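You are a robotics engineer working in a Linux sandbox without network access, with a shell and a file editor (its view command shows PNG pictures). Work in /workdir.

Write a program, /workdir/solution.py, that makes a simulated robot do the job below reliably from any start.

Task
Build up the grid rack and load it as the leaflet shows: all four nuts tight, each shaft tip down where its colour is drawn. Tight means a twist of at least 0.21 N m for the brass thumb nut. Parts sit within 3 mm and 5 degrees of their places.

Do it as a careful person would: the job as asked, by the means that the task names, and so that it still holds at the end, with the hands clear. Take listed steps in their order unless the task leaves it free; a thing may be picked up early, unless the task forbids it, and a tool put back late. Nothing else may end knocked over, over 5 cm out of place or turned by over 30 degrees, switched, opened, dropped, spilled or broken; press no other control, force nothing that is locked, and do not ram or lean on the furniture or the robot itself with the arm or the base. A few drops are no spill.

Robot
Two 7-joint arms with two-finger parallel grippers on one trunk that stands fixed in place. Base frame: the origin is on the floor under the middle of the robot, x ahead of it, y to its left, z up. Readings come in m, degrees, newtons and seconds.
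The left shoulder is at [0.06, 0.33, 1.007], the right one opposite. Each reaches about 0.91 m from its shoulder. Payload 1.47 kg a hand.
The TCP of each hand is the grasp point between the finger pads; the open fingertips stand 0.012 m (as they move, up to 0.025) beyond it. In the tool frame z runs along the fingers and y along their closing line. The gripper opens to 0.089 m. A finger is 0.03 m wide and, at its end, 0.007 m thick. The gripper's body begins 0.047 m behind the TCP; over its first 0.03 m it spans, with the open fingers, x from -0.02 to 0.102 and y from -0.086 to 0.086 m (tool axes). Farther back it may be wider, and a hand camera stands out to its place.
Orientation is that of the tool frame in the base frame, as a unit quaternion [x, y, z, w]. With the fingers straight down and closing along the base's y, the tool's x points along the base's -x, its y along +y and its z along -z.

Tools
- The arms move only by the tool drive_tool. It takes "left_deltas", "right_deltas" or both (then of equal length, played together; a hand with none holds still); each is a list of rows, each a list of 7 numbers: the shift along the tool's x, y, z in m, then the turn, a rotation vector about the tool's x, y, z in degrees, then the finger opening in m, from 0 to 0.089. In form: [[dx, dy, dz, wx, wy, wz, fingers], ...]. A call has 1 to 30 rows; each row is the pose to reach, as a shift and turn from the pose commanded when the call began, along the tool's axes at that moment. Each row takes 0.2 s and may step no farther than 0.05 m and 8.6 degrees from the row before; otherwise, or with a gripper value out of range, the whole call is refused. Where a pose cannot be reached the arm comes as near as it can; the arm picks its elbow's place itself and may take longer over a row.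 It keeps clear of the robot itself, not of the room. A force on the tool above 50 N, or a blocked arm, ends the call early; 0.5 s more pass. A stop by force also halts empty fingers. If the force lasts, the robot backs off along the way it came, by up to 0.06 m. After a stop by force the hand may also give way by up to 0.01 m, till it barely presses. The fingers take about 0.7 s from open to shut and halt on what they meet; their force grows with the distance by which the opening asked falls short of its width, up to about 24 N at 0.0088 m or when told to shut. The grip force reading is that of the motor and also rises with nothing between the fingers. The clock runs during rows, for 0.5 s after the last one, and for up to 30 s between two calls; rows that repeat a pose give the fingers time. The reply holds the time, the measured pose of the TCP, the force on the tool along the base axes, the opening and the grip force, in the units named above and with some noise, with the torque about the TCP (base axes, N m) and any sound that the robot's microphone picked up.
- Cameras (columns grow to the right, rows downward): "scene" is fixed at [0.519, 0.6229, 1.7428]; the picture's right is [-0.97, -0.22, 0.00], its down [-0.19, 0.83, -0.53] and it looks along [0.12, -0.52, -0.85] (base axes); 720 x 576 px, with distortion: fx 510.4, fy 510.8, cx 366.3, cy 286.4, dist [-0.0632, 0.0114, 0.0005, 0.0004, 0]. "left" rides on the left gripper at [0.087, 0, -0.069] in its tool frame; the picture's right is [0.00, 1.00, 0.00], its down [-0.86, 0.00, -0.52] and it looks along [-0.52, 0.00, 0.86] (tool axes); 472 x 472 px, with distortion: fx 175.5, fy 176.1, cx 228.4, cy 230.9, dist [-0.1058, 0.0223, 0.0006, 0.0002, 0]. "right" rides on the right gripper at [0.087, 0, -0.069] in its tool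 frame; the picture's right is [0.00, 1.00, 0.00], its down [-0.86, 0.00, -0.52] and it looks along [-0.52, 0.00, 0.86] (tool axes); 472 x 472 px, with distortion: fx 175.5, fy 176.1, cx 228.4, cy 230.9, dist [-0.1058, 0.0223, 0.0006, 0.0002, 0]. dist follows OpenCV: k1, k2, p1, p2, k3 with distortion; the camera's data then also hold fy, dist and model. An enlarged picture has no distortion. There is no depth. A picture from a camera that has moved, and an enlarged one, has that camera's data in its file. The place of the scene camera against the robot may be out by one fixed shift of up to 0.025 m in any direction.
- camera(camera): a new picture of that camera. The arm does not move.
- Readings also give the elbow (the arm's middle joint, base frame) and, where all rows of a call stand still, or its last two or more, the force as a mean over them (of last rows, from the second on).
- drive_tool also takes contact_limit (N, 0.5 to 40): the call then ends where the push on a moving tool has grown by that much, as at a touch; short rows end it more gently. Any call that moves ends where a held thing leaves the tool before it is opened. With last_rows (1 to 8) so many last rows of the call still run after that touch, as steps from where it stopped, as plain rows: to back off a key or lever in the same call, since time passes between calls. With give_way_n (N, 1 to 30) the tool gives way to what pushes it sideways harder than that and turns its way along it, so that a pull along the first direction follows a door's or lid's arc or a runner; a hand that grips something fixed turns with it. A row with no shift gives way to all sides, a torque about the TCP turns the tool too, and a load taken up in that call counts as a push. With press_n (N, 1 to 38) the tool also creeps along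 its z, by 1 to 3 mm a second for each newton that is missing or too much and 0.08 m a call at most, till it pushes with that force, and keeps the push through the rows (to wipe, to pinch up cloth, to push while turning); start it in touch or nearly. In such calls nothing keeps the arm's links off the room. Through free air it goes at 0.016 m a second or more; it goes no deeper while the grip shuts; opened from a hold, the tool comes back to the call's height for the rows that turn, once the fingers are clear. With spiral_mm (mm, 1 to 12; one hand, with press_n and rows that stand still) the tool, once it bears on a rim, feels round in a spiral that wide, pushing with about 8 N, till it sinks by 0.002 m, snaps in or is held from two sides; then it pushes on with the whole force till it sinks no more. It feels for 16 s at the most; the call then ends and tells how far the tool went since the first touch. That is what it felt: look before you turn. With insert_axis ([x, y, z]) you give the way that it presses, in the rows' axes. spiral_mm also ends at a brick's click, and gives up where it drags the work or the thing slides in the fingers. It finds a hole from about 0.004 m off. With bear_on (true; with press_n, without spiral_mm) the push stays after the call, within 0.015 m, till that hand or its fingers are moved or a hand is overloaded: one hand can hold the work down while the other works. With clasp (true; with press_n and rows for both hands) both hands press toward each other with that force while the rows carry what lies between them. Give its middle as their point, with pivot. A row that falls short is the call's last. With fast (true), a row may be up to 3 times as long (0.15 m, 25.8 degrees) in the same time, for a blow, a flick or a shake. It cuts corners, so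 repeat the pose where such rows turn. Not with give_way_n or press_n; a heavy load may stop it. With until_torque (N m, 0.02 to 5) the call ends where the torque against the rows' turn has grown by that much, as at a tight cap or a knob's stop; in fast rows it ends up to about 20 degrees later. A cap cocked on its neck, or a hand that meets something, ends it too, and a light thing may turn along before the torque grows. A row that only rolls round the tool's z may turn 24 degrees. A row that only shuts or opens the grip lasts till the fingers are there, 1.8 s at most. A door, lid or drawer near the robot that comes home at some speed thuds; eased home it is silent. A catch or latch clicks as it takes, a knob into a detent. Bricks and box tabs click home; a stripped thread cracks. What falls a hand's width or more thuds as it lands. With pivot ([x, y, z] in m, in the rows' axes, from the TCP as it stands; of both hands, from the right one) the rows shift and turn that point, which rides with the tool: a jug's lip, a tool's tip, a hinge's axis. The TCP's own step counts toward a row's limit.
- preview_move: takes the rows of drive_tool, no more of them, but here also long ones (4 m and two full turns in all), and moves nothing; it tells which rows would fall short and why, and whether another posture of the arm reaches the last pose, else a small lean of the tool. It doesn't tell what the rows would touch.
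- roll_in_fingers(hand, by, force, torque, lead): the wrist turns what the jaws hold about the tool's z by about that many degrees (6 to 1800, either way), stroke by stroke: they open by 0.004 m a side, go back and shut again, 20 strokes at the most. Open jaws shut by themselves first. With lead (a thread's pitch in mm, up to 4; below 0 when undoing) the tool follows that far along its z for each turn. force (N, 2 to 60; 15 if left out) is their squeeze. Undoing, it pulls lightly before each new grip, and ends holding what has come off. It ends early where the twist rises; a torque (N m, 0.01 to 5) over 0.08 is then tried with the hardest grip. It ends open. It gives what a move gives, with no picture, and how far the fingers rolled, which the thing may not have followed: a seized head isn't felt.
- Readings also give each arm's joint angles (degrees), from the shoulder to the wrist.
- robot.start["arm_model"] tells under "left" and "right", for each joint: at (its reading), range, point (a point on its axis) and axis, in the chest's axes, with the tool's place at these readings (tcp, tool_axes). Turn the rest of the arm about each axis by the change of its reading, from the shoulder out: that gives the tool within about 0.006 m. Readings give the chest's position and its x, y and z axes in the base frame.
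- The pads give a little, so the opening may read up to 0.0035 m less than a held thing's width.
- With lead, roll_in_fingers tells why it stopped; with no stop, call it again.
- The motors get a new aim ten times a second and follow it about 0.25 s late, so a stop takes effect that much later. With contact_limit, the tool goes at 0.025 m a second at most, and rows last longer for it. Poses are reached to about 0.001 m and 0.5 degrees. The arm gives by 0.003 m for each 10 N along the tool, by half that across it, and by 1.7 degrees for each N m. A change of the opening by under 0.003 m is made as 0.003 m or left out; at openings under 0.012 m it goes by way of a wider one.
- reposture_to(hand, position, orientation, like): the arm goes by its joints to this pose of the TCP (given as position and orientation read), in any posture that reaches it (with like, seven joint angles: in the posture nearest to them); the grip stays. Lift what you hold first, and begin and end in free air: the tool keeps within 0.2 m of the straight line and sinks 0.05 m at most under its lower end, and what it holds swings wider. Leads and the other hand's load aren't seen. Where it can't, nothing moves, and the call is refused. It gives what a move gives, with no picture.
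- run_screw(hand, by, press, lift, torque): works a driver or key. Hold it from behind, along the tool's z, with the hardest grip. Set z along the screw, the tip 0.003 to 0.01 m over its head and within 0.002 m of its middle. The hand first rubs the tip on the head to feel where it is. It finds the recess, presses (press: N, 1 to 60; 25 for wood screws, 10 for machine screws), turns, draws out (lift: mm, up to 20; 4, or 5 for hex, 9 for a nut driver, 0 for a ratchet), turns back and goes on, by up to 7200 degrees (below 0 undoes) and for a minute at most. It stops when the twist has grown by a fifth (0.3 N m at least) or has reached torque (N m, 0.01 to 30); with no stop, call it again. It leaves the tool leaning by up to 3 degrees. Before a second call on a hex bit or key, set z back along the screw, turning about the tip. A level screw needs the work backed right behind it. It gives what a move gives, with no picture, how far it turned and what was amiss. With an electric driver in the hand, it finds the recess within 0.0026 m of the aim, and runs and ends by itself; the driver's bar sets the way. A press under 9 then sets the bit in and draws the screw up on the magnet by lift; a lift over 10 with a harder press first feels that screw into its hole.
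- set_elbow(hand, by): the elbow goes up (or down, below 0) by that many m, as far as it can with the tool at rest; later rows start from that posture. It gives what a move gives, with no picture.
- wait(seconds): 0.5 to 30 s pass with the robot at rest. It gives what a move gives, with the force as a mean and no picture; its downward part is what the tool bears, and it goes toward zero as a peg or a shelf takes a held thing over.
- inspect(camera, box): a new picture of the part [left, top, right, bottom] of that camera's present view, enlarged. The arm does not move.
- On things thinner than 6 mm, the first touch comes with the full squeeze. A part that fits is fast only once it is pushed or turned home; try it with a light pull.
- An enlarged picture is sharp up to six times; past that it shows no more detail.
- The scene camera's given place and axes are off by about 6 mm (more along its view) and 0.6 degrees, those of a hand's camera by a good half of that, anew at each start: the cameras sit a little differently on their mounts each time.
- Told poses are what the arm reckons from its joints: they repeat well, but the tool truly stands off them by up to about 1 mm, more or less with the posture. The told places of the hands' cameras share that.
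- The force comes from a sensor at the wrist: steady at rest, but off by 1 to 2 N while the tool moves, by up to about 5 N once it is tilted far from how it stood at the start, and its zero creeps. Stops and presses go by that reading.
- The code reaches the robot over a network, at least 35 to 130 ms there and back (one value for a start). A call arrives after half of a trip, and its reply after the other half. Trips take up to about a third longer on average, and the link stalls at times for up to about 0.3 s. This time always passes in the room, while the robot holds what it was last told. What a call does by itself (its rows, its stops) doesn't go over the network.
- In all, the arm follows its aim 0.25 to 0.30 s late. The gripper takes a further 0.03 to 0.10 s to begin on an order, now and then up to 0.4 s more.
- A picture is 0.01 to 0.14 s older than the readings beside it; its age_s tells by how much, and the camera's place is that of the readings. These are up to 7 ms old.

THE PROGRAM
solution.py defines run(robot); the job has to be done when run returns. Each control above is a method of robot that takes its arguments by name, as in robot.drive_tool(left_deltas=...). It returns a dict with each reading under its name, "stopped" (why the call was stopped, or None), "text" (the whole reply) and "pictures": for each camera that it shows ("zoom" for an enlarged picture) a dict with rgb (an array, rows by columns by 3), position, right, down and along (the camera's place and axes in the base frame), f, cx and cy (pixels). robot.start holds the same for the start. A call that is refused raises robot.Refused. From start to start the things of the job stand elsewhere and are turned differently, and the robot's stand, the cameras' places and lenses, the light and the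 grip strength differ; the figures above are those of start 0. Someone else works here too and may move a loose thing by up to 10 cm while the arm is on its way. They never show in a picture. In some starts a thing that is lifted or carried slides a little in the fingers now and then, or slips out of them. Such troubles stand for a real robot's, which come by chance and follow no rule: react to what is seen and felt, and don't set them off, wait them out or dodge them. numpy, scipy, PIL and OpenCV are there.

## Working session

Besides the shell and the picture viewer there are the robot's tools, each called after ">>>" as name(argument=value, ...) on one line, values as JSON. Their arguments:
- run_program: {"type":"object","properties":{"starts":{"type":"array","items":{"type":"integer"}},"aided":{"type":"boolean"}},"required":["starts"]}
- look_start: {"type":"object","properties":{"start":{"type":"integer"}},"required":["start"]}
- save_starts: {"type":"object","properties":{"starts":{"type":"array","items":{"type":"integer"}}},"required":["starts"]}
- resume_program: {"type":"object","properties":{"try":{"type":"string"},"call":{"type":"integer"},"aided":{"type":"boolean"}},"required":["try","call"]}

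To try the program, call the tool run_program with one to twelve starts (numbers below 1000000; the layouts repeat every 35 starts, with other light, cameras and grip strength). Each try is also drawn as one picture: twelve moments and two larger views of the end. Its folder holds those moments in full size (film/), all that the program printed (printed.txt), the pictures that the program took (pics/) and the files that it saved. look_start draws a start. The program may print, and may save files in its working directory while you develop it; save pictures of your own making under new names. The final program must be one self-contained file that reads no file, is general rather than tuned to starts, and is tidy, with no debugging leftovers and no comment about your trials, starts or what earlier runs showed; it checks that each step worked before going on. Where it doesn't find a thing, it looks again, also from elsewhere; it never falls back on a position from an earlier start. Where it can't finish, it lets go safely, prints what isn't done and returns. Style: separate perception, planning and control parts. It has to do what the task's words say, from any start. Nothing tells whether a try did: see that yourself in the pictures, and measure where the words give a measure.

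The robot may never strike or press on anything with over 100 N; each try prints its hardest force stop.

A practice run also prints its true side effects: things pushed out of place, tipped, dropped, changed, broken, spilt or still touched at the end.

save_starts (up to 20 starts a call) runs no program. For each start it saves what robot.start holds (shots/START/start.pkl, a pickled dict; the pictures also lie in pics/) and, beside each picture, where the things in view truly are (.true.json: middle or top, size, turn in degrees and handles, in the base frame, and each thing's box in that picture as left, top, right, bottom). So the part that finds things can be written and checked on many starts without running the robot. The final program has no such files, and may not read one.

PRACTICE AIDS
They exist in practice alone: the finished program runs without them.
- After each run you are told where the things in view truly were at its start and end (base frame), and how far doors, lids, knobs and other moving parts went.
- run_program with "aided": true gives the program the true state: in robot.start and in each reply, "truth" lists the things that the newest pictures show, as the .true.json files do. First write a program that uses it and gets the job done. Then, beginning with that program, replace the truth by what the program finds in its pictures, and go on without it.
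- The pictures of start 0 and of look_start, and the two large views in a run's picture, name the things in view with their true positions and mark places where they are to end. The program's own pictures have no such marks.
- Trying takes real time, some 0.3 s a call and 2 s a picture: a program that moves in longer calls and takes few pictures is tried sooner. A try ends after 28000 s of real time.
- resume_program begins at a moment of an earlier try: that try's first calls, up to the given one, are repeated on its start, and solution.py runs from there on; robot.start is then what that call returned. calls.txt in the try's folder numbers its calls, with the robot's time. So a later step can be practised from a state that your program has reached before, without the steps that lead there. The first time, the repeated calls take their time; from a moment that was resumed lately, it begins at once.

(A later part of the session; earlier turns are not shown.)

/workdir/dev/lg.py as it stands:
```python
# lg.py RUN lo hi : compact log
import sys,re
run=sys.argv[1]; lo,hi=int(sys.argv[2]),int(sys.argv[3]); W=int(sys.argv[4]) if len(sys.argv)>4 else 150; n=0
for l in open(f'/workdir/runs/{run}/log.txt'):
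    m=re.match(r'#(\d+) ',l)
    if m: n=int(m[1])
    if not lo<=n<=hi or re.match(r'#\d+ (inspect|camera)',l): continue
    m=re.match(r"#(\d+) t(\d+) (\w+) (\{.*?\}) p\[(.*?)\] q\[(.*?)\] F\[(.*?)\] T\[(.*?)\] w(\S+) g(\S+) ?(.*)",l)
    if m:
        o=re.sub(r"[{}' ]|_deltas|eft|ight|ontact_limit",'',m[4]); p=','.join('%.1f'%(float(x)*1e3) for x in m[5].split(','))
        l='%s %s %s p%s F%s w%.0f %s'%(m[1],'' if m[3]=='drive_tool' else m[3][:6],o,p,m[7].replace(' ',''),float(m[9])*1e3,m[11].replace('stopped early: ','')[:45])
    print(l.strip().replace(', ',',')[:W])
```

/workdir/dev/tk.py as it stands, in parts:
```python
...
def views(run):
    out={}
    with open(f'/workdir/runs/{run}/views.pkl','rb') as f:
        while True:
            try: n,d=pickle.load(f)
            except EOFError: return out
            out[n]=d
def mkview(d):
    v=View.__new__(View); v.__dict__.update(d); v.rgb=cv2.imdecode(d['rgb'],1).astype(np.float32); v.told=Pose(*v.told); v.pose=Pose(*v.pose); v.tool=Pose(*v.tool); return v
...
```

```bash
cd /workdir; python dev/lg.py 040_start383 1079 1160 130 | grep -v "^[0-9]*  r:" | awk 'NR<=24 || /^(==|!!|>> find_(sw|end|axis)|>> shaft)/ || /c:5.0/' | head -60; echo; python dev/lg.py 040_start384 788 880 130 | awk 'NR<=14 || /^(==|!!|>> find_(sw|end|axis)|>> shaft)/ || /c:5.0/' | head -50; python dev/lg.py 040_start362 993 1030 130 | head -30
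cat > dev/t45.py <<'EOF'
exec(open('/workdir/dev/tk.py').read()); 
ims=[]
for st_,n in ((383,1067),(384,777),(362,941)):
    v=mkview(views(f'040_start{st_}')[n]); ims.append(cv2.resize(v.rgb.clip(0,255).astype(np.uint8),(520,520),interpolation=cv2.INTER_AREA))
Image.fromarray(np.hstack(ims)).save('/workdir/pics/side.png')
EOF
OMP_NUM_THREADS=1 python dev/t45.py; sed -n '/^def find_end_on/,$p' src/b_see.py; sed -n '/^def stem_outline/,/^def bush/p' src/b_see.py; sed -n '/^def traced/,/^def find_shafts/p' src/b_see.py
```

```text
1079  l:16 p732.0,30.9,1065.3 F0.6,-0.3,-9.7 w43
!! insert_shaft the blue shaft did not go in
== install [blue shaft [-0.0413 0 0.158] method]
== present [Hand function]
1082  l:6 p731.7,30.1,1069.7 F0.6,-0.3,-9.5 w43
>> find_swung  -> blue [733.7,27.4,990.6] ax[0.0,0.008,1.0] 0.1s
>> find_end_on  -> blue [730.7,29.7,990.3] ax[0.0,0.008,1.0] 0.1s
== insert_shaft [P([732.1,30.2,1070.5] z[0.693,-0.31,-0.65]) P([732.1,30.2,927.5] z[0.693,-0.31,-0.65])]
1085  l:4 p732.0,30.2,1070.6 F0.5,-0.3,-9.6 w43
1086  l:30,c:4.0 p732.4,31.4,1013.1 F0.7,-0.3,-9.4 w43
1087  l:4,c:4.0 p732.5,31.3,1004.6 F0.5,-0.5,-9.7 w43
1088  l:4 p732.4,31.2,1004.6 F0.7,-0.4,-9.5 w43
1089  l:12,c:5.0 p732.3,29.9,948.7 F0.2,-0.4,-6.8 w43
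1090  l:4 p732.0,30.1,948.6 F0.6,-0.6,-5.2 w43
1091  l:4 p731.8,30.2,948.6 F0.2,-0.5,-2.3 w43
1092  l:4 p731.4,30.0,948.5 F0.0,-0.2,0.9 w43
1093  l:16 p733.2,30.2,1067.0 F0.6,-0.3,-9.5 w43
!! insert_shaft the blue shaft did not go in
== unload [Hand]
== install [blue shaft [-0.0413 0 0.158] method]
== present [Hand function]
1096  l:6 p731.6,30.1,1070.4 F0.5,-0.3,-9.5 w43
>> find_swung  -> blue [732.0,28.9,990.5] ax[-0.021,0.009,1.0] 0.1s
>> find_end_on  -> blue [732.7,29.5,990.8] ax[-0.021,0.009,1.0] 0.1s
== insert_shaft [P([731.3,30.7,1070.7] z[0.68,-0.304,-0.667]) P([731.3,30.7,927.7] z[0.68,-0.304,-0.667])]
1104  l:12,c:5.0 p731.1,30.3,947.4 F0.5,-0.2,-9.1 w43
1108  l:12,c:5.0 p731.1,31.2,935.4 F1.2,-0.7,-5.8 w43 stopped in row 11 (left hand): CONTACT
1112  l:12,c:5.0 p733.6,29.8,935.7 F1.0,-0.8,-5.3 w43 stopped in row 11 (left hand): CONTACT
1116  l:12,c:5.0 p729.4,30.7,926.8 F0.6,-0.1,-6.4 w43
== centre_shaft [blue shaft [729.7,30.2,937.6] P([729.4,30.7,926.8] z[0.682,-0.31,-0.663])]
>> find_axis  -> [3.0,-0.9,1000.0] 0.1s
>> shaft_offsets  -> [[0.2,-0.3,0.0],[0.1,-0.3,-0.0],[-0.0,-0.3,-0.0]] 0.6s
== install [red shaft [-0.0413 0.0792 0.158] method]
== pick [red s[707.9,-480.7,780.3] ax[1.0,0.005,0.0] G(right P([723.9,-480.7,778.3] z[-0.0,-0.0,-1.0]) sp12.2 m11.4)]
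== pass_shaft [P([10.7,0.0,-9.0] z[0.766,0.0,-0.643])]
== present [Hand function]
1145  l:5,c:5.0 p726.4,-171.2,1018.5 F0.6,-0.3,-0.4 w56
1147  l:6,c:5.0 p727.0,-171.1,993.3 F0.5,-0.2,-0.3 w56
1149  l:1,c:5.0 p726.9,-171.1,994.1 F0.4,-0.3,-0.1 w56
== present [Hand function]
>> find_swung  -> red s[729.4,110.7,991.4] ax[0.006,-0.011,1.0] 0.1s
>> find_end_on  -> red s[729.6,111.6,989.2] ax[0.006,-0.011,1.0] 0.1s
== insert_shaft [P([731.0,109.7,1070.1] z[0.735,-0.242,-0.634]) P([731.0,109.7,927.1] z[0.735,-0.242,-0.634])]

788  l:16 p813.6,-2.0,1065.7 F0.8,-1.6,-8.9 w43
!! insert_shaft the red shaft did not go in
789  r:10 p697.9,-221.1,1010.1 F-0.7,0.8,-1.0 w60
== install [red shaft [0.0413 -0.0792 0.158] method]
790  r:5 p698.2,-221.3,949.9 F-0.8,0.7,-1.0 w60
== present [Hand function]
791  l:6 p813.8,-1.9,1069.3 F0.6,-1.5,-9.1 w43
>> find_swung  -> red s[820.2,-4.2,990.3] ax[-0.019,0.011,1.0] 0.1s
>> find_end_on  -> red s[812.3,-2.5,989.5] ax[-0.019,0.011,1.0] 0.1s
== insert_shaft [P([813.9,-2.1,1070.3] z[0.677,-0.298,-0.673]) P([813.9,-2.1,927.3] z[0.677,-0.298,-0.673])]
794  l:4 p813.2,-2.5,1070.2 F0.7,-1.4,-8.8 w43
795  l:4 p814.3,-1.8,1070.9 F0.4,-1.5,-8.9 w43
796  l:4 p813.4,-2.4,1069.5 F0.6,-1.5,-8.8 w43
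797  l:30,c:4.0 p814.2,-1.5,1011.1 F0.5,-1.5,-8.8 w43
800  l:12,c:5.0 p813.8,-2.2,949.2 F0.4,-1.2,-6.1 w43
!! insert_shaft the red shaft did not go in
== unload [Hand]
== install [red shaft [0.0413 -0.0792 0.158] method]
== present [Hand function]
>> find_swung  -> red s[820.4,-4.1,991.2] ax[-0.017,0.003,1.0] 0.1s
>> find_end_on  -> red s[812.2,-2.4,990.2] ax[-0.017,0.003,1.0] 0.1s
== insert_shaft [P([814.1,-2.3,1070.6] z[0.662,-0.291,-0.69]) P([814.1,-2.3,927.6] z[0.662,-0.291,-0.69])]
816  l:12,c:5.0 p813.8,-2.3,947.8 F0.7,-1.5,-8.5 w43
818  l:12,c:5.0 p814.0,-1.8,935.5 F0.9,-1.6,-5.3 w43 stopped in row 10 (left hand): CONTACT
823  l:12,c:5.0 p815.9,-2.9,936.4 F1.6,-1.4,-4.9 w43 stopped in row 10 (left hand): CONTACT
827  l:12,c:5.0 p813.1,-1.9,927.7 F0.8,-1.2,-4.7 w43
== centre_shaft [red shaft [812.0,-0.5,938.2] P([813.1,-1.9,927.7] z[0.664,-0.29,-0.689])]
>> find_axis  -> [-24.4,15.2,999.6] 0.1s
>> shaft_offsets  -> [[-0.1,0.1,0.0],[1.1,-0.7,-0.0],[2.1,-1.3,-0.0]] 0.6s
838  l:7,c:5.0 p812.2,-2.5,926.6 F0.9,-1.7,0.3 w56
>> find_axis  -> [-18.2,8.4,999.8] 0.1s
>> shaft_offsets  -> [[-0.4,-0.7,0.0],[0.5,-1.1,-0.0],[1.3,-1.4,-0.0]] 0.4s
852  l:8,c:5.0 p811.7,-1.6,927.7 F0.6,-1.5,0.3 w56
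>> find_axis  -> [-12.7,3.5,999.9] 0.1s
>> shaft_offsets  -> [[0.4,-0.1,0.0],[1.0,-0.3,-0.0],[1.5,-0.4,-0.0]] 0.4s
== install [blue shaft [0.0413 0 0.158] method]
== pick [blue [711.1,-198.1,780.2] ax[1.0,0.005,0.0] G(right P([727.1,-198.1,778.2] z[-0.0,-0.0,-1.0]) sp2.9 m2.4)]
== pass_shaft [P([10.7,0.0,-9.0] z[0.766,0.0,-0.643])]
== present [Hand function]
993  l:16 p674.4,5.5,1070.1 F0.6,-0.8,-11.1 w43
!! insert_shaft the red shaft did not go in
994  r:9 p648.5,-219.9,1009.3 F1.2,2.4,-2.8 w60
== install [red shaft [-0.0413 -0.0792 0.158] method]
995  r:5 p648.7,-220.3,949.0 F1.0,2.2,-2.6 w60
== present [Hand function]
996  l:6 p676.7,0.4,1070.0 F0.8,-0.3,-10.8 w43
>> find_swung  -> red s[676.5,0.1,989.7] ax[-0.017,0.009,1.0] 0.1s
>> find_end_on  -> red s[676.7,-0.5,981.8] ax[-0.017,0.009,1.0] 0.1s
999  l:6 p678.4,0.9,1077.0 F0.6,-0.7,-10.7 w43
>> find_swung  -> red s[676.5,1.2,989.7] ax[0.017,-0.009,1.0] 0.1s
>> find_end_on  -> red s[675.5,1.9,988.8] ax[0.017,-0.009,1.0] 0.1s
== insert_shaft [P([677.8,0.7,1077.5] z[0.668,-0.356,-0.653]) P([677.8,0.7,934.5] z[0.668,-0.356,-0.653])]
1002  l:4 p677.3,1.1,1078.3 F0.7,-0.6,-10.8 w43
1003  l:4 p677.9,0.8,1077.3 F0.9,-0.6,-10.7 w43
1004  l:30,c:4.0 p677.8,0.5,1016.8 F1.1,-0.5,-11.0 w43
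1005  l:3,c:4.0 p678.3,0.3,1011.5 F0.9,-0.3,-10.6 w43
1006  l:4 p678.3,0.4,1011.8 F1.1,-0.3,-10.7 w43
1007  l:12,c:5.0 p678.1,0.7,953.5 F0.8,-0.7,-11.0 w43
1008  l:4 p677.6,0.3,954.1 F0.9,-0.5,-10.9 w43
1009  l:4 p678.1,0.9,955.2 F0.8,-0.4,-11.1 w43
1010  l:4 p678.0,0.7,953.9 F0.9,-0.8,-11.0 w43
1011  l:12,c:5.0 p677.7,0.5,934.2 F0.6,-1.0,-6.1 w43
1012  l:1 p677.3,0.9,933.1 F0.7,-0.3,-1.8 w55
1013  l:7 p676.4,0.8,977.6 F0.7,-0.3,-1.6 w55
== centre_shaft [red shaft [678.2,0.1,937.0] P([677.7,0.5,934.2] z[0.669,-0.358,-0.651])]
1014  r:9 p648.2,-220.1,1116.8 F1.1,2.0,-2.9 w60
1015 repost hand:r p379.3,-470.1,1117.2 F0.9,0.0,-0.4 w60
1016  r:4 p380.5,-469.4,1117.3 F1.0,-0.2,-0.1 w60
1017  l:7 p581.2,51.5,983.7 F0.8,-0.6,-1.8 w55
def find_end_on(view, part, within):
    """An upright part that the view looks down on, with a spacer's lean from the far end of its bore; or None."""
    top, axis = find_top(view, part.kind, part.pose.p, within, 0.012), part.pose.R[:, 2]
    if top is not None and part.kind == SPACER:
        end = locate(view, BORE_OUTLINE, top - axis * SPACER_LENGTH, 0.005)
        axis = None if end is None else unit(top - end)
    return None if top is None or axis is None else Part(part.kind, pointing(top, axis))


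def swung(part, tool, reach):
    """The frames that a round part takes on as it swings up to this far between a tool's fingers."""
    closing = tool.R[:, 1]
    across = unit(np.cross(closing, part.pose.R[:, 2]))
    start = Pose(part.pose.p, np.column_stack([across, closing, np.cross(across, closing)]))
    return [turned(start, tool.p, closing, swing) for swing in np.arange(-reach, reach + 0.1, 1.5)]


def best_slides(view, outline, poses, slides):
    """Each pose after the slide that lays the outline best on the view's edges, as (score, pose)."""
    support = edge_support(view, poses[0].p)
    scores = [support(outline(view, pose), pose, slides) for pose in poses]
    return [(score.max(), shifted(pose, slides[score.argmax()])) for pose, score in zip(poses, scores)]


def find_held(view, part, tool, reach):
    """A round part that may have slid between the fingers of a tool, and swung up to this far; or None."""
    (tinted,), outline = traced([view], part.kind)
    steps = np.arange(-0.018, 0.0181, 0.001)
    slides = np.array(list(itertools.product(steps, (-0.001, 0.0, 0.001), steps))) @ tool.R.T
    seeds = best_slides(tinted, outline, swung(part, tool, reach)[::2], slides)
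    found = best_fits([view], part.kind, leading(seeds, 4), (0.006, 0.003, 0.006, 0, min(8, reach), 0))
    return found[0][1] if found else None


def find_swung(view, part, tool):
    """A shaft or spacer that hangs in a tool's fingers, swung as a view from the side shows it; or None."""
    outline, poses = functools.partial(stem_outline, part.kind), swung(part, tool, 45)
    slides = np.outer(np.arange(-0.009, 0.0091, 0.0005), np.cross(tool.R[:, 1], UP))
    _, seed = max(best_slides(view, outline, poses, slides), key=lambda seed: seed[0])
    pose, quality = fit([view], outline, seed, (0.003, 0, 0, 0, 2, 0), 0.0015)
    return Part(part.kind, pose) if quality > 0.35 else None
def stem_outline(kind, view, pose):
    """The straight borders of a hanging shaft's or spacer's steel, well under its top."""
    stretches = [(0.03, SPACER_LENGTH, SPACER_RADIUS)] if kind == SPACER else [SHAFT_BODY, SHAFT_NECK, SHAFT_TIP]
    return np.vstack([flanks(sideways(view, pose), radius, np.arange(top + 0.002, bottom - 0.001, 0.002))
                      for top, bottom, radius in stretches])


def bush_outline(kind):
def traced(views, kind):
    """The views as a round part is best traced in them, and its outline there."""
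    if kind.colour in SHAFTS:
        return [view.only(kind.colour) for view in views], head_outline
    return views, bush_outline(kind)


def likeness(view, part):
    """How well the colours in the view suit a round part, up to one."""
    sight = sideways(view, part.pose)

    def share(colour, top, bottom, radius):
        points = np.vstack([arc(sight, radius, depth, 0.9, 5) for depth in np.linspace(top, bottom, 7)[1:-1]])
        return colour_mask(view.colours(placed(part.pose, points)), colour).mean()

    if part.kind.colour not in SHAFTS:
        return share(part.kind.colour, *part.kind.stretches[0][:2], 0.6 * part.kind.stretches[0][2])
    band, cap, waist, body = (share(part.kind.colour, *stretch) for stretch in (SHAFT_BAND, SHAFT_CAP, SHAFT_WAIST, SHAFT_BODY))
    return 0.4 * band + 0.3 * cap + 0.15 * (share("steel", *SHAFT_BODY) + share("steel", *SHAFT_TIP)) - waist - body


def refit(view, part):
    """The part where a close view shows it after a small shift, or None."""
    if part.kind == PLATE:
        pose = fit_plate(view, [part.pose])
        return None if pose is None else Part(PLATE, pose)
    if part.lean < 8:
        top = find_top(view, part.kind, part.pose.p, 0.008)
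        return None if top is None else Part(part.kind, Pose(top, part.pose.R))
    freedom = (0, 0.01, 0.01, 15, 0, 0) if abs(part.lean - 90) < 45 else (0.008, 0.008, 0, 0, 0, 0)
    pose, quality = fit(*traced([view], part.kind), part.pose, freedom, 0.004)
    return Part(part.kind, pose) if quality > 0.3 else None


def find_shafts(view, height):
```

View /workdir/pics/side.png

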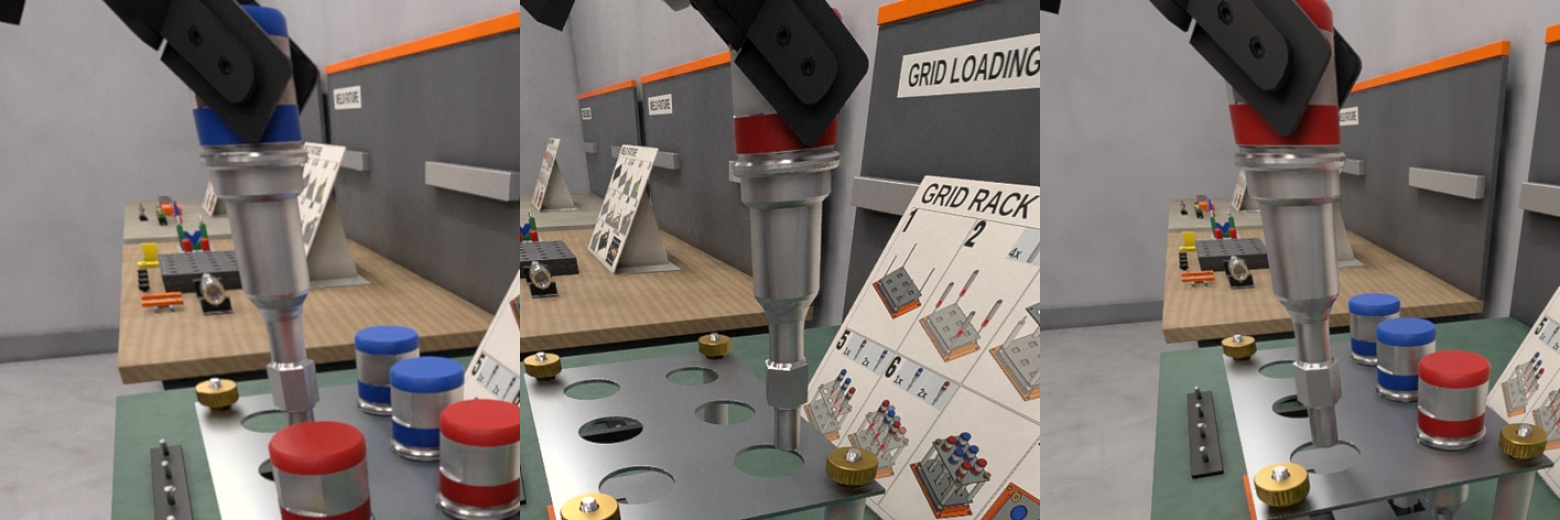

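```bash
cd /workdir; wc -l src/*.py; cat src/a_head.py
```

```text
   216 src/a_head.py
   670 src/b_see.py
   934 src/c_plan.py
   361 src/d_control.py
   755 src/e_job.py
  2936 total
"""Builds the grid rack and loads it as the leaflet shows.

The file has four parts: perception (pictures to places), planning (places to
tool poses and arm postures), control (poses to robot calls) and the job.
Lengths are in metres, angles in degrees, forces in newtons.
"""
import contextlib
import copy
import functools
import itertools
from collections import namedtuple
from dataclasses import dataclass

import cv2
import numpy as np
from scipy.ndimage import maximum_filter1d
from scipy.optimize import least_squares
from scipy.sparse import csr_matrix
from scipy.sparse.csgraph import dijkstra
from scipy.spatial import cKDTree
from scipy.spatial.transform import Rotation

# ---------------------------------------------------------------------------
# Sizes of the parts. The rack's frame has its origin in the middle of the
# lower plate's top face, x toward the back row and y to the left.
# ---------------------------------------------------------------------------
PLATE_HALF = (0.090, 0.135)
PLATE_THICKNESS = 0.003
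PLATE_STAND_HEIGHT = 0.022
CELLS = [(i * 0.0413, j * 0.0792) for i in (1, -1) for j in (-1, 0, 1)]
CORNERS = [(i * 0.074, j * 0.119) for i in (1, -1) for j in (-1, 1)]
SQUARE_HALF = 0.0143
CELL_RADIUS = 0.0223
CORNER_HOLE_RADIUS = 0.0052
NEST_HALF = (0.100, 0.165)
NEST_DEPTH = 0.037
FLANGE_HEIGHT = 0.006
TABLE_DEPTH = 0.040
TABLE_FRONT = -0.22
STUD_RADIUS = 0.004
STUD_TOP_RADIUS = 0.0032
STUD_HEIGHT = 0.126
SPACER_RADIUS = 0.0113
SPACER_MOUTH_RADIUS = 0.0055
SPACER_BORE_RADIUS = 0.0045
SPACER_LENGTH = 0.106
SPACER_STAND_HEIGHT = 0.006
DECK_HEIGHT = SPACER_LENGTH + PLATE_THICKNESS
NUT_RADIUS = 0.014
NUT_BORE_RADIUS = 0.0049
NUT_DISC = 0.0095
NUT_BOSS_RADIUS = 0.0075
NUT_HEIGHT = 0.015
SHAFT_LENGTH = 0.180
HEAD_RADIUS = 0.022
HEAD_LENGTH = 0.049
BODY_RADIUS = 0.016
# A part's frame has its origin in the middle of its top face and z pointing out of it.
# A round stretch is given by two depths under that face and a radius.
SHAFT_CAP = (0.0, 0.0073, 0.0222)
SHAFT_WAIST = (0.010, 0.025, 0.0196)
SHAFT_BAND = (0.028, 0.039, 0.0222)
SHAFT_BAND_RIM = 0.0386
SHAFT_BODY = (0.060, 0.095, 0.0158)
SHAFT_NECK = (0.108, 0.129, 0.009)
SHAFT_TIP = (0.154, 0.180, 0.007)
# The leaflet's board leans back; its view from above is drawn to scale.
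LEAFLET_SLANT = 60.0
LEAFLET_HALF = (0.152, 0.212)
LEAFLET_MIDDLE_FROM_MAP = (0.087, 0.151)
MAP_HEIGHT = 0.060
MAP_SCALE = 0.277

# The hand, in the tool frame.
FINGER_HALF_WIDTH = 0.015
FINGER_THICKNESS = 0.007
FULL_OPENING = 0.089
CAMERA_IN_TOOL = np.array([0.087, 0.0, -0.069])

SIDES = ("left", "right")
UP = np.array([0.0, 0.0, 1.0])

Pose = namedtuple("Pose", "p R")
Kind = namedtuple("Kind", "name colour length stretches")

PLATE = Kind("grid plate", "steel", PLATE_THICKNESS, ())
SPACER = Kind("spacer", "steel", SPACER_LENGTH, ((0.0, SPACER_LENGTH, SPACER_RADIUS),))
NUT = Kind("nut", "brass", NUT_HEIGHT, ((0.0, NUT_DISC, NUT_RADIUS), (NUT_DISC, NUT_HEIGHT, NUT_BOSS_RADIUS)))
SHAFTS = {colour: Kind(f"{colour} shaft", colour, SHAFT_LENGTH,
                       ((0.0, 0.060, HEAD_RADIUS), SHAFT_BODY, (0.095, 0.154, 0.013), SHAFT_TIP))
          for colour in ("red", "blue")}


@dataclass(eq=False)
class Part:
    kind: Kind
    pose: Pose

    @property
    def middle(self):
        return at(self.pose, 0, 0, -self.kind.length / 2)

    @property
    def lean(self):
        return np.degrees(np.arccos(np.clip(self.pose.R[2, 2], -1, 1)))

    def reversed(self):
        """The same part with its other end taken for the top."""
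        return Part(self.kind, pointing(at(self.pose, 0, 0, -self.kind.length), -self.pose.R[:, 2]))


class Failure(Exception):
    """A step could not be done."""


def opposite(side):
    return SIDES[1 - SIDES.index(side)]


def unit(vector):
    vector = np.asarray(vector, float)
    return vector / np.linalg.norm(vector)


def rotation(axis, degrees):
    return Rotation.from_rotvec(unit(axis) * np.radians(degrees)).as_matrix()


def heading(vector):
    return np.degrees(np.arctan2(vector[1], vector[0]))


def level(yaw):
    """The level unit vector with this heading."""
    return np.array([np.cos(np.radians(yaw)), np.sin(np.radians(yaw)), 0.0])


def wrapped(degrees, period=360.0):
    return (degrees + period / 2) % period - period / 2


def angle_between(first, second):
    return np.degrees(Rotation.from_matrix(first.T @ second).magnitude())


def upright(position, yaw):
    return Pose(np.asarray(position, float), rotation(UP, yaw))


def pointing(position, axis):
    """The frame with this z axis and a level y axis."""
    lean = np.degrees(np.arctan2(np.hypot(axis[0], axis[1]), axis[2]))
    return Pose(np.asarray(position, float), rotation(UP, heading(axis)) @ rotation([0, 1, 0], lean))


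def at(frame, x, y, z=0.0):
    """A point of a frame, in base coordinates."""
    return frame.p + frame.R @ np.array([x, y, z])


def shifted(pose, shift):
    return Pose(pose.p + shift, pose.R)


def turned(pose, centre, axis, degrees):
    turn = rotation(axis, degrees)
    return Pose(centre + turn @ (pose.p - centre), turn @ pose.R)


def nudged(pose, change):
    """A pose after a shift and a rotation vector (radians) in its own axes."""
    return Pose(pose.p + pose.R @ change[:3], pose.R @ cv2.Rodrigues(np.array(change[3:6], float))[0])


def compose(first, second):
    return Pose(first.p + second.p @ first.R.T, first.R @ second.R)


def inverse(pose):
    return Pose(-pose.R.T @ pose.p, pose.R.T)


def stacked(poses):
    """Many poses as one, for the functions that work on many at once."""
    return Pose(np.array([pose.p for pose in poses]), np.array([pose.R for pose in poses]))


def among(many, index):
    return Pose(many.p[index], many.R[index])


def blend(start, end, share):
    turn = Rotation.from_matrix(start.R.T @ end.R).as_rotvec()
    return Pose(start.p + (end.p - start.p) * share, start.R @ Rotation.from_rotvec(turn * share).as_matrix())


def between(start, end, step, angle):
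    """Poses that lead from start to end in even steps, without the start."""
    count = max(1, np.linalg.norm(end.p - start.p) / step, angle_between(start.R, end.R) / angle)
    return [blend(start, end, share) for share in np.linspace(0, 1, int(np.ceil(count)) + 1)[1:]]


def along(poses, step, angle):
    """The way through the poses in even steps, without the first pose."""
    return [pose for a, b in zip(poses, poses[1:]) for pose in between(a, b, step, angle)]


def nearest_on(way, pose):
    """The pose on a way that lies nearest to the given one."""
    vectors = np.array([[*each.p, *0.1 * each.R.ravel()] for each in (*way, pose)])
    spans, offsets = np.diff(vectors[:-1], axis=0), vectors[-1] - vectors[:-2]
    shares = np.clip((spans * offsets).sum(1) / ((spans ** 2).sum(1) + 1e-12), 0, 1)
    k = np.linalg.norm(offsets - spans * shares[:, None], axis=1).argmin()
    return blend(way[k], way[k + 1], shares[k])
```

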